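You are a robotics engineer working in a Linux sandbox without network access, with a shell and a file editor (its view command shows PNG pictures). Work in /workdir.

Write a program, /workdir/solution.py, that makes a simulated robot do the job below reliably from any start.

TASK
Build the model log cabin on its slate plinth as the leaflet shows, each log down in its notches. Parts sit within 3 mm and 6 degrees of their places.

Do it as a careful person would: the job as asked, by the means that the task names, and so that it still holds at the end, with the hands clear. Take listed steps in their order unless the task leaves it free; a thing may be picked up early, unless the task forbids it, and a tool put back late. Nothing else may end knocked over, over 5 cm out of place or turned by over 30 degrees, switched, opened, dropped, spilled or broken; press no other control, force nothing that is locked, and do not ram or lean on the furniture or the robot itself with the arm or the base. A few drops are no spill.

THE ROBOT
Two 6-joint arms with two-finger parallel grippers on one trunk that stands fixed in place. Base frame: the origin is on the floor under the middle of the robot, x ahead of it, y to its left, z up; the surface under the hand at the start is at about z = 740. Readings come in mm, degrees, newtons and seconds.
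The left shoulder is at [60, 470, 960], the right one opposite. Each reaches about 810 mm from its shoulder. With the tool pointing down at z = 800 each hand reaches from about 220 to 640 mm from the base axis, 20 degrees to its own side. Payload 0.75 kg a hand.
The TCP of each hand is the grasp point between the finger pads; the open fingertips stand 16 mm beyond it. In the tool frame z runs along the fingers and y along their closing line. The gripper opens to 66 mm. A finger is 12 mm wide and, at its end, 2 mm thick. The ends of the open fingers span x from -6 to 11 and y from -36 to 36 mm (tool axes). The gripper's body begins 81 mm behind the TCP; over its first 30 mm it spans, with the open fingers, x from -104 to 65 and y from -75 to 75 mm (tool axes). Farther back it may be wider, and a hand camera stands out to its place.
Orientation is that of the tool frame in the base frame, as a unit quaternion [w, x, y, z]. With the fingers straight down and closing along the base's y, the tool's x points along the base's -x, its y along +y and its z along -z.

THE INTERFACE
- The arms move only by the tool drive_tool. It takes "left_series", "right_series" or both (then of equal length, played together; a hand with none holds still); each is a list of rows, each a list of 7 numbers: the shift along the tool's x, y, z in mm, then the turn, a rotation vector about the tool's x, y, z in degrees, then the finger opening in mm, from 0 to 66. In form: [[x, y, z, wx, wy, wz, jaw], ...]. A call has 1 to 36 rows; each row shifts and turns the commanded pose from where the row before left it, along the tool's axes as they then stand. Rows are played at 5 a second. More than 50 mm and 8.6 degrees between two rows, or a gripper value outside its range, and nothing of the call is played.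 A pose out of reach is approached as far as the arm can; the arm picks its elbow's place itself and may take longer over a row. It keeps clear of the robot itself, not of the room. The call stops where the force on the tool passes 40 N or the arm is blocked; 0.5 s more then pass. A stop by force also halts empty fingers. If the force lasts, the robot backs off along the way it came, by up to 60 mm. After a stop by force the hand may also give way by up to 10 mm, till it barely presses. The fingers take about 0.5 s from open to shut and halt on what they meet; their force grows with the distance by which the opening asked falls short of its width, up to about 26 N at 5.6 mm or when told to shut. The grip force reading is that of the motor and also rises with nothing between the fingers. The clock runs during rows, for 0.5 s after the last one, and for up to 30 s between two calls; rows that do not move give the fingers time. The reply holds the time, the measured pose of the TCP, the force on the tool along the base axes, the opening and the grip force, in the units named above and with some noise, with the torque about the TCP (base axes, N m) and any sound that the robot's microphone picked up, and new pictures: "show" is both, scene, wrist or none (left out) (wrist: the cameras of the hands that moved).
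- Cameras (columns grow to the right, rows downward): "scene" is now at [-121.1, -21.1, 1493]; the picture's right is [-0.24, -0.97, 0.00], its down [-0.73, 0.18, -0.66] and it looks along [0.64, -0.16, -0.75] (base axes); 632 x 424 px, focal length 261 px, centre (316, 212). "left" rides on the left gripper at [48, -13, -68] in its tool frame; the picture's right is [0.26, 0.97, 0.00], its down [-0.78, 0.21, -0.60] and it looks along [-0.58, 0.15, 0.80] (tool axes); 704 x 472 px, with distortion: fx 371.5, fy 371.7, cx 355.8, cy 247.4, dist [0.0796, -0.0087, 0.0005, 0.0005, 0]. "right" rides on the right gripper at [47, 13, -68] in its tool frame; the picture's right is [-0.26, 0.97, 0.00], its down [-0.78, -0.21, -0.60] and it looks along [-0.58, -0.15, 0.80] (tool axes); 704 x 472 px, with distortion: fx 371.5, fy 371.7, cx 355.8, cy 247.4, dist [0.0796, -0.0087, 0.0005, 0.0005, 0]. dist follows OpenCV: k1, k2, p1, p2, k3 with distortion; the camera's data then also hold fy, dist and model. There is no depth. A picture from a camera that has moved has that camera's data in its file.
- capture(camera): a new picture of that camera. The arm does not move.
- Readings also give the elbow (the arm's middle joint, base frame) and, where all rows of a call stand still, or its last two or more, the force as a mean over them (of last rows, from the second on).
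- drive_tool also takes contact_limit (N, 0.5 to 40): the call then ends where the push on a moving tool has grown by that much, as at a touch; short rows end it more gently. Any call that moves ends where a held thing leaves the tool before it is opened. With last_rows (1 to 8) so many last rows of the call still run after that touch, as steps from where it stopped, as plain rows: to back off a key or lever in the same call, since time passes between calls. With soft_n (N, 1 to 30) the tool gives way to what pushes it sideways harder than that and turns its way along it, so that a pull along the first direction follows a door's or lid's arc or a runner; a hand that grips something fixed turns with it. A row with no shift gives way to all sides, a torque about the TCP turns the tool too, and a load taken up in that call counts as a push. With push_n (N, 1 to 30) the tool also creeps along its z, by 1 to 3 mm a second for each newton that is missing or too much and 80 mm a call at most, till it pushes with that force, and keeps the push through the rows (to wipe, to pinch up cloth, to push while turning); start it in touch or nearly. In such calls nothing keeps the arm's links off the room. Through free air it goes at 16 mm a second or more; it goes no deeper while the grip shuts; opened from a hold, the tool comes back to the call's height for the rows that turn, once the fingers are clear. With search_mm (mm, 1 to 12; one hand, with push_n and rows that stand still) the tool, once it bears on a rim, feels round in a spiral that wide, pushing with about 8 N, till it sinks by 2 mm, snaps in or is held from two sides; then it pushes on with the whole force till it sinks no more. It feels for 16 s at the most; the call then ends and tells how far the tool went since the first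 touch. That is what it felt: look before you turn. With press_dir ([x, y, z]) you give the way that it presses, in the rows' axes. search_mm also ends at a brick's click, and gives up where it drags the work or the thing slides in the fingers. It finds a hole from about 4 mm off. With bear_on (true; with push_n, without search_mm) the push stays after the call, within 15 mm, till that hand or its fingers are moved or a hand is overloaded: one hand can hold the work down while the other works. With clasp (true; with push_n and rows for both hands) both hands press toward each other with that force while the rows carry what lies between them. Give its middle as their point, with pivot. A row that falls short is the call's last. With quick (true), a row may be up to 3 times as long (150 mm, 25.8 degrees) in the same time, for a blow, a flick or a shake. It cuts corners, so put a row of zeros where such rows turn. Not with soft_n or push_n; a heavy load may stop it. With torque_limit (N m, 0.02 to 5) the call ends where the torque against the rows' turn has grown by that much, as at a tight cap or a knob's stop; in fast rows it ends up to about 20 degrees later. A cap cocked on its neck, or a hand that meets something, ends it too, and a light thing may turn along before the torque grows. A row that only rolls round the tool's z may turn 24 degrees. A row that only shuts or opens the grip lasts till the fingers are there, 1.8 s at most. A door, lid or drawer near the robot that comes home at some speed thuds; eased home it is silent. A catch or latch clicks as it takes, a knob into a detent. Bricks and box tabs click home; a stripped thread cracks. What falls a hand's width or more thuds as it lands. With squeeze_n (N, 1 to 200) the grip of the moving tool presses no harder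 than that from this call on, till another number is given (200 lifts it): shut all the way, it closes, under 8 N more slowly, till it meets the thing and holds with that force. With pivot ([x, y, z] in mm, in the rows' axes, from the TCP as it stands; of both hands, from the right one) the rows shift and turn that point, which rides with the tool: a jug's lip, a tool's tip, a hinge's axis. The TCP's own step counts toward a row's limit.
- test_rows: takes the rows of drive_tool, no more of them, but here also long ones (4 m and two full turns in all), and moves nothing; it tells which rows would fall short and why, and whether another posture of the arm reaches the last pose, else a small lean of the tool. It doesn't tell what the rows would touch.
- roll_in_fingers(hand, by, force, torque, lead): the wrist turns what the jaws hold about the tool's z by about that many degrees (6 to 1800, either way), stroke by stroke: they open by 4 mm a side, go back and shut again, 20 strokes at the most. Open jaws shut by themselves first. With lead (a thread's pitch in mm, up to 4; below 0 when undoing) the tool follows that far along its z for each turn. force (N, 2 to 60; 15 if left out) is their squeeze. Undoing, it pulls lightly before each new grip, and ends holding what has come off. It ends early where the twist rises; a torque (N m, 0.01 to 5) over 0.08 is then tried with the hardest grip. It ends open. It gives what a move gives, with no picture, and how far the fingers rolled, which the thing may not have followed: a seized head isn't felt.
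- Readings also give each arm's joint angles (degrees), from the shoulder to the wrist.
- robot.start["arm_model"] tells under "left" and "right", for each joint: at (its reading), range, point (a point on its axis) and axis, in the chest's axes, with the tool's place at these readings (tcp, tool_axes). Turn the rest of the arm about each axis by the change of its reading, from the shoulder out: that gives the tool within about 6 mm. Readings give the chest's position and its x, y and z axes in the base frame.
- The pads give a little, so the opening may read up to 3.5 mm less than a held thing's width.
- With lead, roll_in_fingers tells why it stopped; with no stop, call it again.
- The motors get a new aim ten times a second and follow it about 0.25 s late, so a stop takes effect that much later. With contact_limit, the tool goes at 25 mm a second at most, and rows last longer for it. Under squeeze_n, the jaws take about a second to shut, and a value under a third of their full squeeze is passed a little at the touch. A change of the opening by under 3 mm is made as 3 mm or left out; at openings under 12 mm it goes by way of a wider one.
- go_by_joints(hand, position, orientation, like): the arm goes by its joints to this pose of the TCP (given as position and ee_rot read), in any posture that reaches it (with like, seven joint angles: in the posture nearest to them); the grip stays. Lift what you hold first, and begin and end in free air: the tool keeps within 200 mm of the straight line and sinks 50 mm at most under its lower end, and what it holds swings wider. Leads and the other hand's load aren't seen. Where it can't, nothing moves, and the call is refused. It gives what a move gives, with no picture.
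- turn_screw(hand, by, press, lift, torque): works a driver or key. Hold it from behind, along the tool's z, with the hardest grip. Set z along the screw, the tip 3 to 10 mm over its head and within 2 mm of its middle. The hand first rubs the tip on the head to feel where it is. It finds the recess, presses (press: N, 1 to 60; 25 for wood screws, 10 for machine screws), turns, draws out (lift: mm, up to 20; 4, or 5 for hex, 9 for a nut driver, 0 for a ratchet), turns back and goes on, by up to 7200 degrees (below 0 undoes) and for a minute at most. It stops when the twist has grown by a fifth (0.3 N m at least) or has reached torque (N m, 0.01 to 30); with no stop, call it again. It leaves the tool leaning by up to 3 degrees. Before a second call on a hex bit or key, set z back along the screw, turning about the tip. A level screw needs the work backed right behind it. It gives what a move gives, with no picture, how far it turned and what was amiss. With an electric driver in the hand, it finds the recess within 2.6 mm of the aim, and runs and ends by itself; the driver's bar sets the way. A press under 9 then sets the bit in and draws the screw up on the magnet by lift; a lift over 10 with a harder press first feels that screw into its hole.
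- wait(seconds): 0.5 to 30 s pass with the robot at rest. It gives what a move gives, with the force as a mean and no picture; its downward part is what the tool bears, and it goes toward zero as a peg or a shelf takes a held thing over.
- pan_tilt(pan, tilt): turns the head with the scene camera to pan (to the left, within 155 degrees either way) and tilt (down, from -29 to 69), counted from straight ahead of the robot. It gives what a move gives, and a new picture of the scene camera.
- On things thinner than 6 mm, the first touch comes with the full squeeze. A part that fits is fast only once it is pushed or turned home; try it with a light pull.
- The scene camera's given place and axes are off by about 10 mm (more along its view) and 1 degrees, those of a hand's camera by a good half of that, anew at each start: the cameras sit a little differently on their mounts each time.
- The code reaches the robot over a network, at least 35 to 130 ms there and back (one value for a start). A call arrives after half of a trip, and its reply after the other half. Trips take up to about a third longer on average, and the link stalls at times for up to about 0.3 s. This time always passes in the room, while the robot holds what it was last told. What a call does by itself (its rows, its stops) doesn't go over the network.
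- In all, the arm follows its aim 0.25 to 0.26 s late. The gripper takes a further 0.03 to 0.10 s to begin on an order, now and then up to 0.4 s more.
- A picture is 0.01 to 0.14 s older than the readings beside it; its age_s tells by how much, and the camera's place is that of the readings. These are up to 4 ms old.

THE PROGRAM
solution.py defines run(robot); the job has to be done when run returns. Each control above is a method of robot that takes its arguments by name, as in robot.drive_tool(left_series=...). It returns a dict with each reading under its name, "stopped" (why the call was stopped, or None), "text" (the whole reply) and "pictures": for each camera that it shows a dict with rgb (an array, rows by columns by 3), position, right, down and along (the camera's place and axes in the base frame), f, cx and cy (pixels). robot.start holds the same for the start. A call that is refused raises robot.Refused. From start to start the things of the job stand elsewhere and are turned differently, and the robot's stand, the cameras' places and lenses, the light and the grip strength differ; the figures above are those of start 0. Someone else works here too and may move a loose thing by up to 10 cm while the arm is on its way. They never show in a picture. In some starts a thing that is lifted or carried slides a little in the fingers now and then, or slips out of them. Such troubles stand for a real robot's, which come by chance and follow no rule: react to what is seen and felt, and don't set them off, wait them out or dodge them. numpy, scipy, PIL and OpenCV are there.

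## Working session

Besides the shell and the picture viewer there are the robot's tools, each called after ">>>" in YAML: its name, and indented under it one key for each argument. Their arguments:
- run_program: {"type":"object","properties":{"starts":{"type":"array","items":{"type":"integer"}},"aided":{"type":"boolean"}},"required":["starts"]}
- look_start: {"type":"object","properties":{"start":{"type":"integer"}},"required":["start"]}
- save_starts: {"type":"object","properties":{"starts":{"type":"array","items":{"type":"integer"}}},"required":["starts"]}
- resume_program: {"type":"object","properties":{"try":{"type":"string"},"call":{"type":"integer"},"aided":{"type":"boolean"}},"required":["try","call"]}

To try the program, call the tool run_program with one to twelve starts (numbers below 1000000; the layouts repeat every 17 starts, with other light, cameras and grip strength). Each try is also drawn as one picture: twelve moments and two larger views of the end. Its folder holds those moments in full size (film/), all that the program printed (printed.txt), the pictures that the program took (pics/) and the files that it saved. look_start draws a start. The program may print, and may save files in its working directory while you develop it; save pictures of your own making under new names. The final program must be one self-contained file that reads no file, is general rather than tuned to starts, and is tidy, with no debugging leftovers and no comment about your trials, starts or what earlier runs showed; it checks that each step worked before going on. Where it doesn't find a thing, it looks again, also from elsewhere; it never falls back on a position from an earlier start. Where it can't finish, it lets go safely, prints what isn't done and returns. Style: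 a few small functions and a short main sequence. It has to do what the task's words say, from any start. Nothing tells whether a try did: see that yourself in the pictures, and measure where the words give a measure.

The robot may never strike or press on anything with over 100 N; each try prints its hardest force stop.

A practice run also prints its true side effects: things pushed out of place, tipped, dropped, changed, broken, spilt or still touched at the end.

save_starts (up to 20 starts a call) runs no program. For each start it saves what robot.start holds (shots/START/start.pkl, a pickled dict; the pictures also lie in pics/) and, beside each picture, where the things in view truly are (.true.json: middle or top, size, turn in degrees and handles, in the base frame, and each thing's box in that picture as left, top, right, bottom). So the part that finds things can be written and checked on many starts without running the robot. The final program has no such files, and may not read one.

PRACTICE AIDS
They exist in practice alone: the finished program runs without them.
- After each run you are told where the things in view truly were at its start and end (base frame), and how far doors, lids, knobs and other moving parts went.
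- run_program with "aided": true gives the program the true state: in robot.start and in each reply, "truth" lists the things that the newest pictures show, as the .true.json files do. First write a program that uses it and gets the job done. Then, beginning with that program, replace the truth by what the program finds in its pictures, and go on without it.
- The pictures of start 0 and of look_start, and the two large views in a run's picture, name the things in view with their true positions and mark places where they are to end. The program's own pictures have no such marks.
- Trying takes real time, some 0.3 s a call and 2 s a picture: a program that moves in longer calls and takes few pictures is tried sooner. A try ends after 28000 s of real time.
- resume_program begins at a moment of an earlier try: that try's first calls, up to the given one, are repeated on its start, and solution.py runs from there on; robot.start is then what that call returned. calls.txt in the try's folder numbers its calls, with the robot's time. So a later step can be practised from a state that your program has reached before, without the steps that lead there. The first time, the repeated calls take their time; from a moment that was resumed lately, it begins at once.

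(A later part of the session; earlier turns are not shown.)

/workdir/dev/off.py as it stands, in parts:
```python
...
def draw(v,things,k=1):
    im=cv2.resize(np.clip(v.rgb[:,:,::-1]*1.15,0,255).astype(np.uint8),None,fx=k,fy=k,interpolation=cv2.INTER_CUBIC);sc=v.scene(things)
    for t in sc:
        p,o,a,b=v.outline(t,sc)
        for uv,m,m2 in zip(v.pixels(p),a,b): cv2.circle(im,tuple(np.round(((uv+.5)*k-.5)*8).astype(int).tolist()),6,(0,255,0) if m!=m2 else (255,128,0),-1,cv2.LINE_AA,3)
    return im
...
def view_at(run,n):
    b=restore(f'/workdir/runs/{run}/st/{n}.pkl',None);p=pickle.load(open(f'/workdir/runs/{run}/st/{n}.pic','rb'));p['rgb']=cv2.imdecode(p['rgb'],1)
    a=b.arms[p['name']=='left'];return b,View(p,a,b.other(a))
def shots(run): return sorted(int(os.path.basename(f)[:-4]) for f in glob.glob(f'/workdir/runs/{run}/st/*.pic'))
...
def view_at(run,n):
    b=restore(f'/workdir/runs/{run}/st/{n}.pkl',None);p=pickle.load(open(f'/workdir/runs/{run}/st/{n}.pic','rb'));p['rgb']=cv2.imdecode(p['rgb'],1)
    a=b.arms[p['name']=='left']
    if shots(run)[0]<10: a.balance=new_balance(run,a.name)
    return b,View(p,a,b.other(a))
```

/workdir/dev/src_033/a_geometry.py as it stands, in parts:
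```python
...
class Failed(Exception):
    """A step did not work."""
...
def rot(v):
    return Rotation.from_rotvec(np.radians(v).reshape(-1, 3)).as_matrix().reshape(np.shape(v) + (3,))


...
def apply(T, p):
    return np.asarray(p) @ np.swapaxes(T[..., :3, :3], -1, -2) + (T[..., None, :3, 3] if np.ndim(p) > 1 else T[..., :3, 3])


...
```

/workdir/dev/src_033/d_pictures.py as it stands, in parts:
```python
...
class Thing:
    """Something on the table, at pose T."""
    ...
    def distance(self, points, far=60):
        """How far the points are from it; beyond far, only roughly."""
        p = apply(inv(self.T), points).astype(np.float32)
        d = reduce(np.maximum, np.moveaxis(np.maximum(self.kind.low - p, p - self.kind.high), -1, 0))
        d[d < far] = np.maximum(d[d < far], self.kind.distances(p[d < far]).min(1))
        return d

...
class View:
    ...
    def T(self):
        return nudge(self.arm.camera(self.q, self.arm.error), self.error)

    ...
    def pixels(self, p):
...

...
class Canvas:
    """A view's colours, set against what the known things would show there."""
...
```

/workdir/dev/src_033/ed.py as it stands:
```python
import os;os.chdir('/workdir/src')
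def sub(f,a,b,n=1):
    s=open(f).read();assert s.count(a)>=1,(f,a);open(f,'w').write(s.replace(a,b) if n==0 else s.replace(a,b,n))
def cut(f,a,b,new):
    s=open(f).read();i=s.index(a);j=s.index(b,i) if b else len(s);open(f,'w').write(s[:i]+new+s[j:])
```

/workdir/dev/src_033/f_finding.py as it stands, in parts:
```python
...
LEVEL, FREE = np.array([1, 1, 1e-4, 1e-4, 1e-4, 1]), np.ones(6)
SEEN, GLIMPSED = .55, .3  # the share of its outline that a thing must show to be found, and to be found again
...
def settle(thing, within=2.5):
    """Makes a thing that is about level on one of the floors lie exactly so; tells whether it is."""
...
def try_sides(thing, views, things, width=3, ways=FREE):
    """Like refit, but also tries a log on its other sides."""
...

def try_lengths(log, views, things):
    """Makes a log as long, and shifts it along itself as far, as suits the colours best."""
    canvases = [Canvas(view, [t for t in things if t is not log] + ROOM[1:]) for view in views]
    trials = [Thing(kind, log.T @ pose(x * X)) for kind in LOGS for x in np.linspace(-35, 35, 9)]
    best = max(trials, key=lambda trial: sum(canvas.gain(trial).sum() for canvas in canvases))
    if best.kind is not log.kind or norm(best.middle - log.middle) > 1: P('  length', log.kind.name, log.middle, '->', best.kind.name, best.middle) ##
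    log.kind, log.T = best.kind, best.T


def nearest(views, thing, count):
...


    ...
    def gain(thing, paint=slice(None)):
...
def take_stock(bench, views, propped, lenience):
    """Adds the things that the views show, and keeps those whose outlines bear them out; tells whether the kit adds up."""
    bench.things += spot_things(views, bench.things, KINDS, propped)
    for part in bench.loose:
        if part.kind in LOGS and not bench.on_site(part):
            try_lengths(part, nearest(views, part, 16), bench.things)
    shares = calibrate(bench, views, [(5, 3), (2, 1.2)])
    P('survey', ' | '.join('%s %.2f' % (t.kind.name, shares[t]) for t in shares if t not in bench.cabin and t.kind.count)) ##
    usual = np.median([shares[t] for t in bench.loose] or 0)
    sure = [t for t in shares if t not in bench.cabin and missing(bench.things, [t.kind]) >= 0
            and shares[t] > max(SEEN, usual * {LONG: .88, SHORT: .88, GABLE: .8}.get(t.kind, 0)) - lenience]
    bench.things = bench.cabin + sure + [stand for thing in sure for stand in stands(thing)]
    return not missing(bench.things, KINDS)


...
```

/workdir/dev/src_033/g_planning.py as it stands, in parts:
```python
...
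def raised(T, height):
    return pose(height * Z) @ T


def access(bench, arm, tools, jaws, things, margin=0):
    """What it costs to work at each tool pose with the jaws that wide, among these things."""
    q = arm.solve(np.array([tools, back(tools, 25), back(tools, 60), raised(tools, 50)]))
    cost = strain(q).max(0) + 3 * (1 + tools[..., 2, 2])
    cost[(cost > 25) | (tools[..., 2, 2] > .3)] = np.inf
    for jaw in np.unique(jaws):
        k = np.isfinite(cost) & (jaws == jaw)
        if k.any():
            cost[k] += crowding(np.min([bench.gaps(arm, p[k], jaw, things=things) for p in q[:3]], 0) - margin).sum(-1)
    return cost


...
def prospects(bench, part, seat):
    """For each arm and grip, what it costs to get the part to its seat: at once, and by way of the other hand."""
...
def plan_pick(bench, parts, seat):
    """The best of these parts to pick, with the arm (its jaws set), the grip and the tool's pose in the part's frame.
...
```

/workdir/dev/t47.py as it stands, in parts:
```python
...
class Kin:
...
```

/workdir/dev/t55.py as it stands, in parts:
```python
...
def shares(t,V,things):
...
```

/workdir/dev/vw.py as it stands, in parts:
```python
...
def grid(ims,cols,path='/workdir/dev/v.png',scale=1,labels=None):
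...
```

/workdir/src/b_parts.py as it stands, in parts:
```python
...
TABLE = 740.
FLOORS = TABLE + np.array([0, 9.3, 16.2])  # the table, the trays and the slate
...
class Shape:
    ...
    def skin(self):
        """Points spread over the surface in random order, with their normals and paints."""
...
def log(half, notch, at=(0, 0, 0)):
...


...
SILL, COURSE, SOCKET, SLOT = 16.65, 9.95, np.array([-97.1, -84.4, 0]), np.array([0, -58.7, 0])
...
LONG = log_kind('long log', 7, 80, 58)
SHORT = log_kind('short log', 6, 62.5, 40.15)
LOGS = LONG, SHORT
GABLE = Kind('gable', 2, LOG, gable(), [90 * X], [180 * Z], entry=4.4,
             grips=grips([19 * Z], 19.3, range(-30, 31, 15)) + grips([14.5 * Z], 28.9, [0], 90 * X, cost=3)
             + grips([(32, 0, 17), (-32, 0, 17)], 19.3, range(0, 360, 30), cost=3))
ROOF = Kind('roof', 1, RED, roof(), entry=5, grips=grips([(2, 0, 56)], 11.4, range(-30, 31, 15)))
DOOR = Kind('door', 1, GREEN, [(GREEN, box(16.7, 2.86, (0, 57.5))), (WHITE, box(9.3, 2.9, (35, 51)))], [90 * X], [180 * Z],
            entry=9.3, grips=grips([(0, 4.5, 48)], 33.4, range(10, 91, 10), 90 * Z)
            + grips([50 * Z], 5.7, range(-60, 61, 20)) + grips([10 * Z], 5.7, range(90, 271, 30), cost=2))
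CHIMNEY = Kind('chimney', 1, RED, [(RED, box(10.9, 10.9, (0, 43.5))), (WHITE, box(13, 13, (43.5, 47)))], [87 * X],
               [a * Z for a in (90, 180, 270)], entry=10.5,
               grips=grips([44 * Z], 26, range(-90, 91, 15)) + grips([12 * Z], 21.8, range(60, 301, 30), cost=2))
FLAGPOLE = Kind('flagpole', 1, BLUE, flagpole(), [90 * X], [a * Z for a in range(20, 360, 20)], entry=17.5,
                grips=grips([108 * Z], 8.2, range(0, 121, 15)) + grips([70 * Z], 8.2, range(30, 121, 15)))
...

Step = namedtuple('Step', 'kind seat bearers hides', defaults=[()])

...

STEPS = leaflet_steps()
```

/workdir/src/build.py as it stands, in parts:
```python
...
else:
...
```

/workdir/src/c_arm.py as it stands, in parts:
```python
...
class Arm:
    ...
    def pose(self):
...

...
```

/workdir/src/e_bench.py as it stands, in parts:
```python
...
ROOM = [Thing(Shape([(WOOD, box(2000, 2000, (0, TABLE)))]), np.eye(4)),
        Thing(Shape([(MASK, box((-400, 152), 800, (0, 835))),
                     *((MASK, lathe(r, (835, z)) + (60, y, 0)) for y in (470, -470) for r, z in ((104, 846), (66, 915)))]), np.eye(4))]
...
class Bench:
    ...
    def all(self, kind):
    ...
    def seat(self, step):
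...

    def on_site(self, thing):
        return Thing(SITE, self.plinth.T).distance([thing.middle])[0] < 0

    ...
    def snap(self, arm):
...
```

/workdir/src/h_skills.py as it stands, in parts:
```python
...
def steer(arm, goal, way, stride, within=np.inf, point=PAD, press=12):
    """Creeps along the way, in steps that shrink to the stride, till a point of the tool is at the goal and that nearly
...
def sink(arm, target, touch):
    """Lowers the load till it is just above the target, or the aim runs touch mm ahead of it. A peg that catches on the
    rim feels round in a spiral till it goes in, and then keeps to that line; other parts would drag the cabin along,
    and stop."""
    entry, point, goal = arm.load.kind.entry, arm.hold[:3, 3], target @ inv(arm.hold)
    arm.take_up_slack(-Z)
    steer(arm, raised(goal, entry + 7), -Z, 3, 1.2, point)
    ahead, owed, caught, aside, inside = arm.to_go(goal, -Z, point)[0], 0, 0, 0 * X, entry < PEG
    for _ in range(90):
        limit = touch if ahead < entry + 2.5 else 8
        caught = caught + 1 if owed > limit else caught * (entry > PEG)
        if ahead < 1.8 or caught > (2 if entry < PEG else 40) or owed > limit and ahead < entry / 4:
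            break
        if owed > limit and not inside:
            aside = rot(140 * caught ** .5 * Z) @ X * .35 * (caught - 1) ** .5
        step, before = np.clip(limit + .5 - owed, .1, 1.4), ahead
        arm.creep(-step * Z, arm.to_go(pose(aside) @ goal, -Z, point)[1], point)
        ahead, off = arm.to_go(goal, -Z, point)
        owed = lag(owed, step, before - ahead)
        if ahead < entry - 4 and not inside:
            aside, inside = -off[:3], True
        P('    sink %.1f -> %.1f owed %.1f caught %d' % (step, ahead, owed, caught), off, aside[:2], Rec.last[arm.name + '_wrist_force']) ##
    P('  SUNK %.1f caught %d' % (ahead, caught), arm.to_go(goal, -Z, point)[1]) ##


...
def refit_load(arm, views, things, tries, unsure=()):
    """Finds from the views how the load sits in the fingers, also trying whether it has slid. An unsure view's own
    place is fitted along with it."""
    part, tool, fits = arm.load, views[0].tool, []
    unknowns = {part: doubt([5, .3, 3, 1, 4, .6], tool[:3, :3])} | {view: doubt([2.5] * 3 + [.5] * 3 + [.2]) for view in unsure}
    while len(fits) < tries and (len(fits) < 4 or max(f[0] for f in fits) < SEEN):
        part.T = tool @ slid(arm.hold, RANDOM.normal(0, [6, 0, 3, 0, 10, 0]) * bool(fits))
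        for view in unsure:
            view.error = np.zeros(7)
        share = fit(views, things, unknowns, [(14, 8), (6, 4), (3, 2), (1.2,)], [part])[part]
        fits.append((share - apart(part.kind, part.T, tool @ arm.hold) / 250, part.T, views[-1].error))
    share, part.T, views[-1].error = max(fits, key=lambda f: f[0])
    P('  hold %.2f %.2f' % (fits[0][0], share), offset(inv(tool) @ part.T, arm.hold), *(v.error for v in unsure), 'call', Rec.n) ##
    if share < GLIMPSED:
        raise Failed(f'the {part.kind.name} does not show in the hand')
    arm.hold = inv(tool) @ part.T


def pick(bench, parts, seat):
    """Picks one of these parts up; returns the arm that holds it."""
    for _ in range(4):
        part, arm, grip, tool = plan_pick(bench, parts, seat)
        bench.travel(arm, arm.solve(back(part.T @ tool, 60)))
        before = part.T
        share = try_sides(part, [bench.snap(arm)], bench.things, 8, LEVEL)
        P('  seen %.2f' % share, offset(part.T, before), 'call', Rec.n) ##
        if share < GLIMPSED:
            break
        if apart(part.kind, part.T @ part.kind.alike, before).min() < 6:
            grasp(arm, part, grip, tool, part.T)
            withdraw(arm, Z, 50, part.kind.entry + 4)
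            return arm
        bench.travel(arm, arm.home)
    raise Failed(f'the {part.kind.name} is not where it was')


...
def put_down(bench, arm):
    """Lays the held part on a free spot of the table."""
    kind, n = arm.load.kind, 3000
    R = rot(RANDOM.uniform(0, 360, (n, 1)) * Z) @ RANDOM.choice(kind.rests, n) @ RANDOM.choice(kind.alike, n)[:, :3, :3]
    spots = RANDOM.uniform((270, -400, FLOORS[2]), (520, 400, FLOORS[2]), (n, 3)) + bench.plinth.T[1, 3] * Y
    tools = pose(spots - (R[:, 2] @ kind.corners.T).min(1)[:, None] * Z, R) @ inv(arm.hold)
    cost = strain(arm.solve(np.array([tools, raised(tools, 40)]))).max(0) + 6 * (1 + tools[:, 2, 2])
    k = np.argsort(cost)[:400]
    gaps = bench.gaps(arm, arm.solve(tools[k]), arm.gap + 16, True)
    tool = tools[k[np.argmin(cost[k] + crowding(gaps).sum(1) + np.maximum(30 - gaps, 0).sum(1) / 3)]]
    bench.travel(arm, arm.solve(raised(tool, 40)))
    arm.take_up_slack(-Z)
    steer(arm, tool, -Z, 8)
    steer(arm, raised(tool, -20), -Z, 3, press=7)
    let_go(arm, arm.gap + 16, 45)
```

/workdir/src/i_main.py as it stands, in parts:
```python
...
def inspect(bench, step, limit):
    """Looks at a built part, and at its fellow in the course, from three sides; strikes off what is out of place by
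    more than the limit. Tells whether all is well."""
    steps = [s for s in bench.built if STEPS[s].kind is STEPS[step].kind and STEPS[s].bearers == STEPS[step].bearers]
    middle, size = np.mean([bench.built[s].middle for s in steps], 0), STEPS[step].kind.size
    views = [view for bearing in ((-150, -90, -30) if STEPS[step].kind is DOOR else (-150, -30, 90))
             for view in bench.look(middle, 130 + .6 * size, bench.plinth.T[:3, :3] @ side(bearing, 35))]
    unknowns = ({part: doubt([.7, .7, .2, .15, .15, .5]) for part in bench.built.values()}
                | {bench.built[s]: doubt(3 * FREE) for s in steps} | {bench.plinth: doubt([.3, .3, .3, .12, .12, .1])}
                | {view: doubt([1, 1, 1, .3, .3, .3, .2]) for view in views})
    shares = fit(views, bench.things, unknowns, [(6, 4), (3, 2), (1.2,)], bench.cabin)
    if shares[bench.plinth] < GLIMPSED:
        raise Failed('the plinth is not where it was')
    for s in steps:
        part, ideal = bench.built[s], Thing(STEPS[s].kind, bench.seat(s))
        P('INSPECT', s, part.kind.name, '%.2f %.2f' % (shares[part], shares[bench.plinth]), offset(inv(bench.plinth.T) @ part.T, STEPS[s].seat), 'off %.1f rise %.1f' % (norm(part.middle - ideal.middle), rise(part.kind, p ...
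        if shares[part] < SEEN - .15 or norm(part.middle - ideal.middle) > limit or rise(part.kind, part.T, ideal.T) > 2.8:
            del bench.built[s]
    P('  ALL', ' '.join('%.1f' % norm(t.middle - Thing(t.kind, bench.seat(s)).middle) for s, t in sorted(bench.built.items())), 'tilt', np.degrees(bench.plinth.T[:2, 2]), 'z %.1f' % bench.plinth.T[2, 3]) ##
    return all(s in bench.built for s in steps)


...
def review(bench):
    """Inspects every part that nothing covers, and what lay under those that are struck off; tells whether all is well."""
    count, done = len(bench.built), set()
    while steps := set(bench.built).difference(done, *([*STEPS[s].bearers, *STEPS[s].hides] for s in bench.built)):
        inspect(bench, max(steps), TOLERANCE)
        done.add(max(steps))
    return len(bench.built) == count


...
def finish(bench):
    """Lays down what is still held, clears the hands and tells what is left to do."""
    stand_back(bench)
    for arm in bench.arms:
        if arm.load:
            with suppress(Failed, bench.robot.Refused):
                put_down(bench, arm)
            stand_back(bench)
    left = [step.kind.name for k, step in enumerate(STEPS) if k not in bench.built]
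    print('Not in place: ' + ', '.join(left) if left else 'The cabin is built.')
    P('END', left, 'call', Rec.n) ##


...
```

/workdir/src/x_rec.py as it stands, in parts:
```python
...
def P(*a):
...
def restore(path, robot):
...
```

```bash
cd /workdir && cat src/c_arm.py; cat dev/t79.py
```

```text
# ---------------------------------------------------------------- the arms

LOWEST, HIGHEST = np.array([-170, -60, 18, -165, 12, -168]), np.array([170, 76, 160, 165, 120, 168])
SAG = np.array([0, 1.1, .2, 0, 0, 0])  # how far a joint hangs behind its aim
SLACK = np.array([.6, 1.3, .7, .3, .3, .3])  # how far a joint's aim must turn back before the joint follows
BODY = np.array([(x, y, -99, 23) for x in (-20, 20) for y in range(-58, 59, 29)]
                + [(50, -8, -76, 24), (50, 8, -76, 24), (-50, 0, -112, 35), (-78, 0, -108, 35), (-70, 0, -140, 35),
                   (0, 0, -135, 48), (0, 0, -170, 48), (0, 0, -205, 45)])


def hand_balls(gap):
    """Balls (x, y, z, radius) in the tool frame that cover the hand."""
    balls = []
    for back in (1.2, 4, 8, 13, 20, 29, 40, 54, 70, 86):
        radius, half = min(1.05 + .215 * back, 14), max(8.5, 5.5 + .282 * back)
        balls += [(2.6 - .04 * back + x * (half - .8 * radius), y * (gap / 2 + radius), 16 - back, radius)
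                  for x in (-1, 0, 1) for y in (-1, 1)]
    return np.vstack([balls, BODY])


def strain(q):
    """What a posture costs: more near full stretch or a straight wrist, infinite beyond the joints' ranges."""
    cost = (np.maximum(55 - q[..., 2], 0) / 15) ** 2 + (np.maximum(30 - q[..., 4], 0) / 15) ** 2 + (q[..., 5] / 160) ** 6
    return np.where(((q > LOWEST) & (q < HIGHEST)).all(-1), cost, np.inf)


class Arm:
    """One arm. q holds the joint angles as read and aim as commanded; error is what the pictures have taught about
    the arm's base, the zeros of its joints and the camera's mount."""

    def __init__(self, robot, name):
        self.robot, self.name = robot, name
        model = robot.start['arm_model'][name]
        points = np.vstack([np.array(model['point'])[[1, 3, 5]], model['tcp']])
        self.shoulder = points[0] + robot.start['chest position']
        self.lengths = norm(np.diff(points, axis=0), axis=1)
        self.error, self.jaw = np.zeros(18), 66.
        self.load = self.grip = self.hold = None
        self.read(robot.start)
        self.aim = self.q
        self.mount = inv(self.pose) @ camera_pose(robot.start['pictures'][name])
        self.colours, self.balance = [], None
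        self.home = self.ik(pose((340, .68 * self.shoulder[1], 980), rot(180 * Y)))

    def elbow_and_wrist(self, q):
        a = np.radians(q)[..., None]
        out = np.cos(a[..., 0, :]) * X + np.sin(a[..., 0, :]) * Y
        upper, fore = (np.sin(t) * out + np.cos(t) * Z for t in (a[..., 1, :], a[..., 1, :] + a[..., 2, :]))
        elbow = self.shoulder + self.lengths[0] * upper
        return elbow, elbow + self.lengths[1] * fore

    def fk(self, q):
        wrist = rot(q[..., 3:4] * X) @ rot(q[..., 4:5] * Y) @ rot(q[..., 5:] * X)
        R = rot(q[..., :1] * Z) @ rot((q[..., 1:2] + q[..., 2:3] - 90) * Y) @ wrist @ rot(90 * Y)
        return pose(self.elbow_and_wrist(q)[1] + self.lengths[2] * R[..., 2], R)

    def ik(self, T):
        upper, fore, hand = self.lengths
        w = T[..., :3, 3] - hand * T[..., :3, 2] - self.shoulder
        bend = np.arccos(np.clip(((w ** 2).sum(-1) - upper ** 2 - fore ** 2) / (2 * upper * fore), -1, 1))
        lean = np.arctan2(norm(w[..., :2], axis=-1), w[..., 2]) - np.arctan2(fore * np.sin(bend), upper + fore * np.cos(bend))
        q = np.degrees(np.stack([np.arctan2(w[..., 1], w[..., 0]), lean, bend], -1))
        R = rot((90 - q[..., 1:2] - q[..., 2:]) * Y) @ rot(-q[..., :1] * Z) @ T[..., :3, :3] @ rot(-90 * Y)
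        wrist = [np.arctan2(R[..., 1, 0], -R[..., 2, 0]), np.arccos(np.clip(R[..., 0, 0], -1, 1)),
                 np.arctan2(R[..., 0, 1], R[..., 0, 2])]
        return np.concatenate([q, np.degrees(np.stack(wrist, -1))], -1)

    def base(self, error):
        return nudge(pose(self.shoulder), error) @ pose(-self.shoulder)

    def camera(self, q, error):
        return self.base(error) @ self.fk(q + error[..., 6:12]) @ nudge(np.eye(4), error[..., 12:]) @ self.mount

    def tool(self, q):
        """Where the tool truly is at these readings."""
        return self.base(self.error) @ self.fk(q + self.error[6:12])

    def solve(self, T):
        """The readings at which the tool truly is at T."""
        return self.ik(inv(self.base(self.error)) @ T) - self.error[6:12]

    @property
    def eye(self):
        return nudge(np.eye(4), self.error[12:]) @ self.mount

    @property
    def pose(self):
        return self.tool(self.q)

    @property
    def at_home(self):
        return norm(self.q - self.home) < 6

    def balls(self, q, gap, loaded=False):
        """Centres, for each posture, and radii of balls that cover the hand, the forearm and maybe the load."""
        hand = hand_balls(gap)
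        if loaded and self.load:
            hand = np.vstack([hand, np.c_[apply(self.hold, self.load.kind.skin[0][:150]), np.full(150, 2)]])
        forearm = np.linspace(*self.elbow_and_wrist(q), 7, axis=-2)[..., 1:-1, :]
        return np.concatenate([apply(self.tool(q), hand[:, :3]), forearm], -2), np.r_[hand[:, 3], [40] * 5]

    def read(self, reply):
        facing = Rotation.from_quat(np.roll(reply[self.name + '_ee_rot'], -1)).as_matrix()
        self.q = self.ik(pose(reply[self.name + '_position'], facing))
        self.gap, self.joints = reply[self.name + '_finger_gap'], reply[self.name + '_joint angles']
        if self.load:
            self.load.T = self.pose @ self.hold

    def ramp(self, postures, stride=45):
        """Steps, each short enough for one row, from the first of these postures through the others."""
        path = []
        for a, b in itertools.pairwise(postures):
            T = self.fk(np.linspace(a, b, 11))
            shift, swing = 10 * norm(offset(T[1:], T[:-1]).reshape(-1, 2, 3), axis=2).max(0)
            path += list(np.linspace(a, b, 2 + int(max(shift, 5.5 * swing, 4 * np.abs(b - a).max()) / stride))[1:])

    def rows(self, path):
        T = self.fk(np.array([self.aim, *path]))
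        steps = offset(inv(T[:-1]) @ T[1:], np.eye(4)).round(5)
        return {self.name + '_series': np.c_[steps, np.full(len(path), self.jaw)].tolist()}

    def play(self, aims, stride=45):
        """Drives through these aims, and checks that nothing stopped the arm and that the load is still held."""
        path = self.ramp([self.aim, *aims], stride)
        for first in range(0, len(path), 36):
            leg = path[first:first + 36]
            reply = self.robot.drive_tool(**self.rows(leg))
            self.read(reply)
            self.aim = self.q - SAG if reply['stopped'] else leg[-1]
            if reply['stopped']: P('STOPPED', reply['text']) ##
            if self.load and self.gap < self.load.kind.widths[self.grip] / 3:
                self.load = None
                raise Failed(f'the {self.name} hand lost its part')
            if reply['stopped']:
                raise Failed(f'the {self.name} arm stopped: {reply["stopped"]}')

    def move(self, postures):
        """Goes through these postures, allowing for sag and friction."""
        path = self.ramp([self.q, *postures], 40)
        aims = path - SAG + SLACK / 2 * np.tanh(5 * np.diff([self.q, *path], axis=0))
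        self.play([*aims, aims[-1]])

    def set_jaw(self, gap):
        self.jaw = float(np.clip(gap, 0, 66))
        self.play([self.aim] * 2)

    def resync(self):
        """Makes sure that the robot's aim is the one reckoned here, which a stop or a row cut short leaves in doubt."""
        T = self.fk(self.aim)
        facing = np.roll(Rotation.from_matrix(T[:3, :3]).as_quat(), 1).tolist()
        with suppress(self.robot.Refused):
            self.read(self.robot.go_by_joints(hand=self.name, position=T[:3, 3].tolist(), orientation=facing, like=self.joints))
            P('    resync', self.name, self.aim - self.q) ##

    def allows(self, postures):
        """Whether the robot would go through these postures without meeting itself."""
        path = self.ramp([self.aim, *postures])
        return not any('fall short' in key for key in self.robot.test_rows(**self.rows(path[::-len(path) // 30][::-1])))

    def to_go(self, goal, way, point):
        """How far a point of the tool has yet to go along the way, and the nudge that would bring it into line."""
        off = offset(goal @ pose(point), self.pose @ pose(point))
        return off[:3] @ way, off - np.r_[(off[:3] @ way) * way, 0, 0, 0]

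    def take_up_slack(self, way):
        """Turns the aims of the big joints till each one that a move along the way needs has begun to follow."""
        onward = (self.solve(pose(way) @ self.pose) - self.q) * [1, 1, 1, 0, 0, 0]
        behind = np.sign(onward) * (np.abs(onward) > .06)
        for _ in range(12):
            if not behind.any():
                break
            step, before = .2 * SLACK + np.maximum(behind * (self.q - SAG - self.aim), 0), self.q
            self.play([self.aim + step * behind])
            P('    slack', behind[:3], self.aim - self.q, self.pose[:3, 3]) ##
            behind *= behind * (self.q - before) < .4 * step

    def creep(self, step, off, point):
        """One short step that also makes up for a part of the nudge off. Friction holds the big joints back, so
        small errors are left to the wrist."""
        aim = self.tool(self.aim) @ pose(point)
        lever, axis = aim[:3, 3] - self.elbow_and_wrist(self.aim)[1], aim[:3, 2]
        spin = (off[3:] @ axis) * axis
        tilt = unit(off[3:] - spin) * max(norm(off[3:] - spin) - .6, 0)
        lean = .7 * np.degrees(np.cross(lever, off[:3])) / (lever @ lever)
        mend = .75 * off if norm(off[:3]) > 2.2 else .45 * np.r_[off[:3], spin + tilt + lean]
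        self.play([self.solve(nudge(pose(step) @ aim, mend) @ pose(-point))], 8)
import sys,re;sys.path.insert(0,'/workdir/dev')
from off import *
S.P=lambda *a:0
R=[]
for d in sorted(glob.glob('/workdir/runs/03[2345]_*'))[int(sys.argv[1])::2]:
    run=os.path.basename(d);L=open(d+'/out.txt').read()
    for m in re.finditer(r'plan \w+ \w+ log \[(.*?)\].*\n(?:  route.*\n)*  sides.*\n  seen (\S+) .*call (\d+)\n    (?:slack|creep)',L):
        n=int(m[3]);b,v=view_at(run,n);p=min(b.loose,key=lambda t:norm(t.T[:3,3]-np.array(m[1].split(),float)));refit(p,[v],b.things,8,LEVEL)
        c=Canvas(v,[t for t in b.things if t is not p]+ROOM[1:]);xs=np.arange(-105,106,15)
        R.append((run,n,np.array([c.gain(Thing(p.kind,p.T@pose(x*X))).sum() for x in xs])))
pickle.dump(R,open(f'/tmp/t79_{sys.argv[1]}.pkl','wb'))
```

```bash
cd /workdir && cp -r src dev/src_035 && cat > /tmp/e1.py <<'EOF'
import sys;sys.path.insert(0,'/workdir/src')
from ed import *
# A
sub('f_finding.py','''def try_lengths(log, views, things):
    """Makes a log as long, and shifts it along itself as far, as suits the colours best."""
    canvases = [Canvas(view, [t for t in things if t is not log] + ROOM[1:]) for view in views]
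    trials = [Thing(kind, log.T @ pose(x * X)) for kind in LOGS for x in np.linspace(-35, 35, 9)]
    best = max(trials, key=lambda trial: sum(canvas.gain(trial).sum() for canvas in canvases))
    if best.kind is not log.kind or norm(best.middle - log.middle) > 1: P('  length', log.kind.name, log.middle, '->', best.kind.name, best.middle) ##
    log.kind, log.T = best.kind, best.T
''','''def try_lengths(log, views, things, kinds, shifts):
    """Makes a log as long, and shifts it along itself as far, as suits the colours best; returns that shift."""
    canvases = [Canvas(view, [t for t in things if t is not log] + ROOM[1:]) for view in views]
    trials = {Thing(kind, log.T @ pose(x * X)): x for kind in kinds for x in shifts}
    best = max(trials, key=lambda trial: sum(canvas.gain(trial).sum() for canvas in canvases) - 10 * bool(trials[trial]))
    if best.kind is not log.kind or norm(best.middle - log.middle) > 1: P('  length', log.kind.name, log.middle, '->', best.kind.name, best.middle) ##
    log.kind, log.T = best.kind, best.T
    return trials[best]
''')
sub('f_finding.py','try_lengths(part, nearest(views, part, 16), bench.things)','try_lengths(part, nearest(views, part, 16), bench.things, LOGS, np.linspace(-35, 35, 9))')
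sub('h_skills.py','''        before = part.T
        share = try_sides(part, [bench.snap(arm)], bench.things, 8, LEVEL)
''','''        before, views = part.T, [bench.snap(arm)]
        share = try_sides(part, views, bench.things, 8, LEVEL)
''')
sub('h_skills.py','''        if share < GLIMPSED:
            break
''','''        if share < GLIMPSED or part.kind in LOGS and try_lengths(part, views, bench.things, [part.kind], range(-30, 31, 15)):
            break
''')
# B
sub('h_skills.py','''    if share < GLIMPSED:
        raise Failed(f'the {part.kind.name} does not show in the hand')''','''    if share < (SEEN - .1 if part.kind in LOGS and not unsure else GLIMPSED):
        raise Failed(f'the {part.kind.name} does not show in the hand')''')
sub('h_skills.py','''    if share < GLIMPSED:
        raise Failed('the plinth is not where it was')''','''    if share < GLIMPSED or norm(side_view.error[:3]) > 9:
        raise Failed('the plinth is not where it was')''')
sub('i_main.py','if shares[bench.plinth] < GLIMPSED:','if shares[bench.plinth] < SEEN:')
# C
sub('g_planning.py','for p in q[:3]], 0)','for p in q], 0)')
EOF
python /tmp/e1.py; cat dev/t78.py; grep -h "  cabin " runs/03[2345]*/out.txt | head -3
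```

```text
import glob,re,collections,numpy as np
np.set_printoptions(suppress=True,linewidth=200,precision=2)
D=collections.defaultdict(list)
for d in sorted(glob.glob('/workdir/runs/03[2345]_*')):
    if d[-7:] in('start67','start72','start23'): continue
    kind=''
    for l in open(d+'/out.txt'):
        w=l.split();v=[np.array(x.split(),float) for x in re.findall(r'\[([-\d. ]+)\]',l)] if w and w[0] in('cabin','hold','seen') else 0
        if l.startswith('STEP'): kind=w[2]
        if l.startswith('  cabin'): D['cabin'].append(float(w[1]));D['-side'].append(-np.linalg.norm(v[1][:3]));D['-own'].append(-np.linalg.norm(v[0][:3]))
        if l.startswith('  hold'): D[('pass ' if len(v)>1 else 'hold ')+kind].append(float(w[2]));D['-slide'].append(-np.linalg.norm(v[0][:3]));D['-turn'].append(-np.linalg.norm(v[0][3:]))
        if l.startswith('  seen'): D['seen '+kind].append(float(w[1]))
        if l.startswith('plan'): D['-plan'].append(-float(re.search(r'cost (\S+)',l)[1]))
        if l.startswith('  route'): D['route'].append(float(w[4]))
for k in sorted(D): print(k,len(D[k]),'med %.2f'%np.median(D[k]),np.sort([x for x in D[k] if not k.startswith('seen') or x>.15])[:9])
  cabin 0.81 [ 0.09  0.27  0.35  0.03 -0.05 -0.04] [ 0.04 -1.05  0.82  0.14 -0.05 -0.03]
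  cabin 0.82 [ 0.42 -0.16 -0.01 -0.08  0.01 -0.04] [-0.   -0.97  0.8   0.05 -0.11 -0.02]
  cabin 0.76 [ 0.96  0.64 -0.18  0.11 -0.25  0.02] [ 0.16 -0.78  1.13  0.17 -0.03 -0.09]
```

```bash
cd /workdir && cat > /tmp/e2.py <<'EOF'
import sys;sys.path.insert(0,'/workdir/src')
from ed import *
# D
cut('b_parts.py',"Step = namedtuple(","STEPS = leaflet_steps()",'''Step = namedtuple('Step', 'kind seat bearers hides', defaults=[(), ()])


def leaflet_steps():
    """The parts in the leaflet's order, each with its pose in the plinth's frame and the steps that it rests on and hides."""
    steps, eaves = [], SILL + 6 * COURSE + .8
    for course in range(1, 7):
        z, below = SILL + course * COURSE, range(len(steps))[-2:]
        steps += [Step(SHORT, pose((58 * s, 0, z), rot(90 * Z)), below, below) if course % 2
                  else Step(LONG, pose((0, 40.15 * s, z)), below, below) for s in (1, -1)]
    return steps + [Step(DOOR, pose(SLOT + 17.6 * Z)),
                    *(Step(GABLE, pose((x, 0, eaves), rot(90 * Z)), (10, 11), (10, 11)) for x in (58, -58)),
                    Step(LONG, pose((eaves + 33.65) * Z), (13, 14), (13, 14)),
                    Step(ROOF, pose((eaves + 8.9) * Z), (13, 14, 15), (12, 15)),
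                    Step(CHIMNEY, pose((52, 0, eaves + 59)), (16,)),
                    Step(FLAGPOLE, pose(SOCKET + 17.3 * Z))]


''')
sub('e_bench.py','''    def on_site(self, thing):''','''    def strike_off(self, step):
        """Takes a step as not done, along with all that rest on it."""
        self.built.pop(step, None)
        for above in [s for s in self.built if step in STEPS[s].bearers]:
            self.strike_off(above)

    def on_site(self, thing):''')
sub('i_main.py','            del bench.built[s]\n','            bench.strike_off(s)\n')
sub('i_main.py','*([*STEPS[s].bearers, *STEPS[s].hides] for s in bench.built)','*(STEPS[s].hides for s in bench.built)')
sub('i_main.py','Inspects every part that nothing covers,','Inspects every part that nothing hides,')
# F
sub('h_skills.py',"or owed > limit and ahead < entry / 4:","or owed > limit and not entry / 4 < ahead < entry + 8:")
sub('h_skills.py',"steer(arm, raised(tool, -20), -Z, 3, press=7)","steer(arm, raised(tool, -20), -Z, 3, press=3)")
sub('i_main.py','''    for arm in bench.arms:
        if arm.load:
            with suppress(Failed, bench.robot.Refused):''','''    for arm in 3 * bench.arms:
        if arm.load:
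            with suppress(Failed, ValueError, bench.robot.Refused):''')
EOF
python /tmp/e2.py; cd src; python build.py; grep -n "put_down" -A16 h_skills.py | tail -20; cat ../dev/t47.py | head -30; grep -n "TROUBLE\|^plan\|DROPP" ../runs/035_start75/out.txt | tail -12;  grep -n "TROUBLE\|^plan\|DROPP" ../runs/035_start77/out.txt | tail -8; grep -n "TROUBLE\|^plan\|DROPP" ../runs/035_start64/out.txt | tail -8
```

```text
1688 lines
210:def put_down(bench, arm):
211-    """Lays the held part on a free spot of the table."""
212-    kind, n = arm.load.kind, 3000
213-    R = rot(RANDOM.uniform(0, 360, (n, 1)) * Z) @ RANDOM.choice(kind.rests, n) @ RANDOM.choice(kind.alike, n)[:, :3, :3]
214-    spots = RANDOM.uniform((270, -400, FLOORS[2]), (520, 400, FLOORS[2]), (n, 3)) + bench.plinth.T[1, 3] * Y
215-    tools = pose(spots - (R[:, 2] @ kind.corners.T).min(1)[:, None] * Z, R) @ inv(arm.hold)
216-    cost = strain(arm.solve(np.array([tools, raised(tools, 40)]))).max(0) + 6 * (1 + tools[:, 2, 2])
217-    k = np.argsort(cost)[:400]
218-    gaps = bench.gaps(arm, arm.solve(tools[k]), arm.gap + 16, True)
219-    tool = tools[k[np.argmin(cost[k] + crowding(gaps).sum(1) + np.maximum(30 - gaps, 0).sum(1) / 3)]]
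220-    bench.travel(arm, arm.solve(raised(tool, 40)))
221-    arm.take_up_slack(-Z)
222-    steer(arm, tool, -Z, 8)
223-    steer(arm, raised(tool, -20), -Z, 3, press=3)
224-    let_go(arm, arm.gap + 16, 45)
"""offline smoke test with a kinematic robot"""
import sys,re;sys.path.insert(0,'/workdir/dev')
from off import *
os.chdir('/tmp')
class Kin:
    Refused=KeyError
    def __init__(s,b): s.b=b;b.robot=s;s.T={a.name:a.fk(a.aim) for a in b.arms};s.g={a.name:a.gap for a in b.arms};[setattr(a,'robot',s) for a in b.arms]
    def r(s):
        r=dict(stopped=None)
        for a in s.b.arms:
            T=a.fk(a.ik(s.T[a.name])+SAG);h=a.name;r|={h+'_position':T[:3,3],h+'_ee_rot':np.roll(Rotation.from_matrix(T[:3,:3]).as_quat(),1),h+'_finger_gap':max(s.g[h],19 if s.g[h]==0 else 0),h+'_wrist_force':0,h+'_joint angles':[0]*7}
        Rec.last=r;return r
    def drive_tool(s,**k):
        for h in s.T:
            for row in k.get(h+'_series',[]): s.T[h]=s.T[h]@pose(row[:3],rot(row[3:6]));s.g[h]=row[6]
        return s.r()
    def go_by_joints(s,**k): return s.r()
    def test_rows(s,**k): return {}
if __name__=='__main__':
    run='025_start26';N=shots(run);n=max(k for k in N if k<912);b,v=view_at(run,n);Kin(b);S.P=lambda *a:a[0][:4]!='    ' and print(*a)
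    g=next(a for a in b.arms if a.load)
    for _ in range(3): plan_pass(b,g,np.minimum(*[x[b.other(g)] for x in prospects(b,g.load,b.seat(len(b.built)))]))
    stand_back(b);print([a.at_home for a in b.arms])
    b.room=[*ROOM,UNSEEN,Thing(SITE,b.plinth.T)];note(b);b.room=ROOM
    b,v=view_at('025_start21',507);Kin(b);a=v.arm;print(b.leeway(a,a.q).min());S.P=print;steer(a,raised(a.pose,.8)@pose(X),-Z,1,.4,a.hold[:3,3],2);a.load=None;stand_back(b);print([a.at_home for a in b.arms])
478:plan left long log [333.81 207.08 758.65] cost 12.1 grip 44 jaw 36 [-50.23  42.78  93.78   3.41  43.75  37.92] [ 0. -0. -1.] cant 0
575:plan left long log [279.84 286.49 758.65] cost 12.1 grip 85 jaw 36 [-48.4   31.43 116.49   3.42  32.39  39.54] [ 0. -0. -1.] cant 0
697:plan right short log [ 280.82 -382.26  758.65] cost 1.2 grip 4 jaw 36 [ 19.84  22.73 133.75   2.05  23.89 -66.06] [ 0.  0. -1.] cant 0
761:plan right short log [ 228.48 -381.87  758.65] cost 5.4 grip 4 jaw 36 [ 22.32  20.58 138.87   8.    27.49 -69.  ] [-0.12  0.   -0.99] cant 7
827:plan left long log [385.74 207.94 758.65] cost 12.1 grip 44 jaw 36 [-45.09  47.46  84.41   3.47  48.44  42.93] [ 0. -0. -1.] cant 0
915:plan right long log [228.94 206.18 757.32] cost 13.7 grip 80 jaw 27 [ 68.92  71.74  40.69  27.42  45.84 -30.24] [-0.14  0.49 -0.86] cant 7
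982:plan right door [331.7  30.9 749.3] cost 2.2 grip 0 jaw 49 [ 58.3   56.06  59.31   8.06  56.71 148.4 ] [-0.    0.17 -0.98] cant 0
1006:DROPPING door
1007:TROUBLE the right hand lost its part call 1129 
1036:TROUBLE there is no way to grip the door call 1214 
1059:TROUBLE there is no way to grip the door call 1294 
1082:TROUBLE there is no way to grip the door call 1374 
764:plan left long log [370.26 155.53 758.65] cost 12.1 grip 85 jaw 36 [-48.3   49.9   79.27   1.82  50.29  36.84] [ 0. -0. -1.] cant 0
868:plan left long log [414.58 216.33 758.65] cost 12.1 grip 44 jaw 36 [-38.68  48.95  81.24   1.84  49.3   40.91] [ 0. -0. -1.] cant 0
965:plan right door [321.13 -22.83 749.3 ] cost 2.6 grip 4 jaw 49 [ 51.92  45.68  85.09  38.18  34.22 110.11] [-0.02  0.5  -0.87] cant 0
988:DROPPING door
989:TROUBLE the right hand lost its part call 1056 
1020:TROUBLE there is no way to grip the door call 1141 
1043:TROUBLE there is no way to grip the door call 1218 
1066:TROUBLE there is no way to grip the door call 1295 
1371:TROUBLE the right hand lost its part call 1578 
1390:plan right chimney [234.23 -36.82 750.89] cost 4.4 grip 1 jaw 42 [ 64.03  47.85  84.94  -1.83  44.74 -80.48] [ 0.05 -0.02 -1.  ] cant 0
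1466:plan right flagpole [454.62   7.67 749.3 ] cost 1.7 grip 5 jaw 24 [50.21 48.25 66.03  0.12 33.    8.25] [ 0.34  0.37 -0.87] cant 0
1491:DROPPING flagpole
1492:TROUBLE the right hand lost its part call 1766 
1512:TROUBLE there is no way to grip the flagpole call 1846 
1526:TROUBLE there is no way to grip the flagpole call 1918 
1538:TROUBLE there is no way to grip the flagpole call 1990 
```

```bash
cd /workdir && export OMP_NUM_THREADS=1 OPENBLAS_NUM_THREADS=1 && cat dev/t39.py; cat > dev/t80.py <<'EOF'
"""why is there no grip: run checkpoint"""
import sys;sys.path.insert(0,'/workdir/dev')
from t47 import *
for arg in sys.argv[1:]:
    run,c=arg.split(':')
    b=restore(f'/workdir/runs/{run}/bench_{c}.pkl',None);Kin(b);b.troubles=[]
    step=min(set(range(19))-set(b.built));kind=STEPS[step].kind;seat=b.seat(step)
    for part in b.all(kind):
        if part not in b.loose: continue
        print(run,kind.name,part.T[:3,3],'z axis',part.T[:3,2],'y',part.T[:3,1],'lowest',apply(part.T,kind.corners)[:,2].min())
        print(' near',[(t.kind.name,round(float(t.distance(apply(part.T,kind.skin[0])).min()))) for t in b.things if t is not part and t.distance(apply(part.T,kind.skin[0])).min()<70])
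        d,o=prospects(b,part,seat)
        height=max(apply(part.T,kind.corners)[:,2].min(),FLOORS[0 if settle(part) else 1]);floor=Thing(ROOM[0].kind,pose((height-TABLE)*Z))
        for arm in b.arms:
            print(arm.name,'access ',np.minimum(*[access(b,arm,part.T@kind.tools,kind.widths+m,[floor,*b.things]).min(0) for m in (16,7)]).round().clip(0,999).astype(int))
            print(arm.name,'direct ',d[arm].round().clip(0,999).astype(int))
            print(arm.name,'onward ',o[arm].round().clip(0,999).astype(int))
        try: plan_pick(b,[part],seat)
        except Failed as e: print(e)
EOF
python dev/t80.py 035_start75:1374 035_start77:1295 035_start64:1990
```

```text
import sys;sys.path.insert(0,'/workdir/dev')
from off import *
run=sys.argv[1];V={n:view_at(run,n) for n in eval(sys.argv[2])}
grid([draw(v,b.things) for b,v in V.values()],int(sys.argv[3]),scale=float(sys.argv[4]),labels=list(V))
035_start75 door [337.6   21.75 762.57] z axis [-0.73 -0.63 -0.27] y [-0.03 -0.37  0.93] lowest 740.0284747340567
 near [('plinth', 50), ('short log', 70), ('short log', 70), ('chimney', 37)]
right access  [999 999 999 999 999 999 999 999 999 999 999 999 999 999 311 999  95 999 999 999 999 999 999 999 999 999 999 999 999 999 999 999 999 999 999 999 999 999 999 999 999 999 999 999 999 999]
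right direct  [  1   7   1   2   1   1   1   1   1   2   2   4  41   4 392   4 999  38 193 789  87 112  85  97  57  57  97  85 112  87 789 193 999 999 999 999 999 999 999 999 999 999 999 999 999 999]
right onward  [19 19 19 19 19 19 19 19 19 19 19 19 19 19 19 19 19 19 19 19 19 19 19 19 19 19 19 19 19 19 19 19 58 58 57 57 57 57 57 57 57 57 57 57 58 58]
left access  [999 999 999 999 999 999 999 999 999 999 999 999 999 999 999 999 999 999 999 999 999 999 999 999 999 999 999 999 999 999 999 999 999 999 560 737 521 502 999 999 502 521 737 560 999 999]
left direct  [999 999 999 999 999 999 999 999 999 999 999 999 999 999 999 999 999 999 999 999 999 999 999 999 999 999 999 999 999 999 999 999 999 999 999 999 999 999 999 999 999 999 999 999 999 999]
left onward  [67 67 67 67 67 67 67 67 67 67 67 67 67 67 29 68 29 30 67 67 67 67 32 67 30 30 67 32 67 67 67 67  9  9  9  9  9  9  9  9  9  9  9  9  9  9]
there is no way to grip the door
035_start77 door [346.93  -4.37 762.62] z axis [ 0.79 -0.58 -0.16] y [ 0.18 -0.02  0.98] lowest 749.0344460719195
 near [('plinth', 68), ('chimney', 62), ('flagpole', 60), ('pole holder', 46)]
right access  [999 999 999 999 999 999 999 999 999 999 999 999 999 999 226 999  62 122 999 999 999 999 999 999 999 999 999 999 999 999 999 999 999 999 999 999 999 999 999 999 999 999 999 999 999 999]
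right direct  [  2   9   2   4   1   2  10   1 209   2 999   4 999 999 999 999 999 999 187 207  90 116  87  99  63  63  99  87 116  90 207 187 999 999 999 999 999 999 999 999 999 999 999 999 999 999]
right onward  [19 19 19 19 19 19 19 19 19 19 19 19 19 19 20 20 20 20 19 19 19 19 19 19 19 19 19 19 19 19 19 19 82 82 82 82 82 82 82 82 82 82 82 82 82 82]
left access  [999 999 999 999 999 999 999 999 999 999 999 999 999 999 999 999 999 999 999 999 999 999 999 999 999 999 999 999 999 999 999 999 999 999 999 999 999 999 999 999 999 999 999 999 999 999]
left direct  [999 999 999 999 999 999 999 999 999 999 999 999 999 999 999 999 999 999 999 999 999 999 999 999 999 999 999 999 999 999 999 999 999 999 999 999 999 999 999 999 999 999 999 999 999 999]
left onward  [92 92 92 92 92 92 92 92 92 92 92 92 92 92 30 92 29 30 92 92 92 92 33 92 30 30 92 33 92 92 92 92 10 10  9  9  9  9  9  9  9  9  9  9 10 10]
plan right door [346.93  -4.37 762.62] cost 84.1 grip 16 jaw 49 [ 50.65  73.87  31.19   7.92  83.24 -94.35] [-0.18  0.02 -0.98] cant 0
035_start64 flagpole [496.8  -91.56 744.73] z axis [ 0.81  0.59 -0.  ] y [0. 0. 1.] lowest 739.9999998443883
 near [('plinth', 10), ('short log', 61), ('long log', 50), ('short log', 62), ('long log', 53), ('short log', 62), ('long log', 60), ('gable', 69), ('leaflet', 2)]
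right access  [999 999 999 999 999 999 999 999 999 999 999 999 999 999 999 999 159  98 999 999 999 999 999 999 999 999 999 999  94 144 135  82]
right direct  [  0   0   0   0   0   0   1   1   2   2   2   3 253 229 999 999 999 999   0   1   1   1  29   3 233  38 999 999 999 999 999 999]
right onward  [ 12  12  12  12  11  11  10  10  10  10  10  10  10  10  10  10  10  10 999 999  11  19   9   9   9   9   9   9   9   9   9   9]
left access  [999 999 999 999 999 999 999 999 999 999 999 999 999 999 999 999 999 999 999 999 999 999 999 999 999 999 999 999 999 999 999 999]
left direct  [999 999 999 999   3   2   1   1   2   2   2   2   3   3 526   5 999 999   2   3   2   1  10   2   3   8 393  10 999 999 999 999]
left onward  [ 17  17  17  17  16  15  11  11  11  11  12  11  12  11  12  11  12  11 999 999  11  19   9   9   9   9   8   8   8   8   8   8]
there is no way to grip the flagpole
```

```bash
cd /workdir && export OMP_NUM_THREADS=1 OPENBLAS_NUM_THREADS=1 && cat > dev/t81.py <<'EOF'
import sys;sys.path.insert(0,'/workdir/dev')
from off import *
ims=[]
for arg in sys.argv[1:]:
    run,c,kn=arg.split(':');c=int(c)
    b0=restore(f'/workdir/runs/{run}/bench_{c}.pkl',None);part=[t for t in b0.things if t.kind.name==kn][0]
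    V=[view_at(run,n)[1] for n in shots(run) if c-80<n<=c]
    def sc(v):
        p=apply(inv(v.T),part.middle);uv=v.pixels(p);return norm(p)+1e3*(abs(uv[0]-352)>260 or not 60<uv[1]<280)
    for v in sorted(V,key=sc)[:2]:
        uv=v.pixels(apply(inv(v.T),part.middle));im=draw(v,b0.things,3);x,y=(uv*3).astype(int)
        im=cv2.copyMakeBorder(im,240,240,240,240,cv2.BORDER_CONSTANT);ims.append(im[y+40:y+440,x:x+480])
grid(ims,2,scale=1)
EOF
python dev/t81.py 035_start75:1374:door 035_start77:1295:door 035_start64:1990:flagpole
```

```text
(no output)
```

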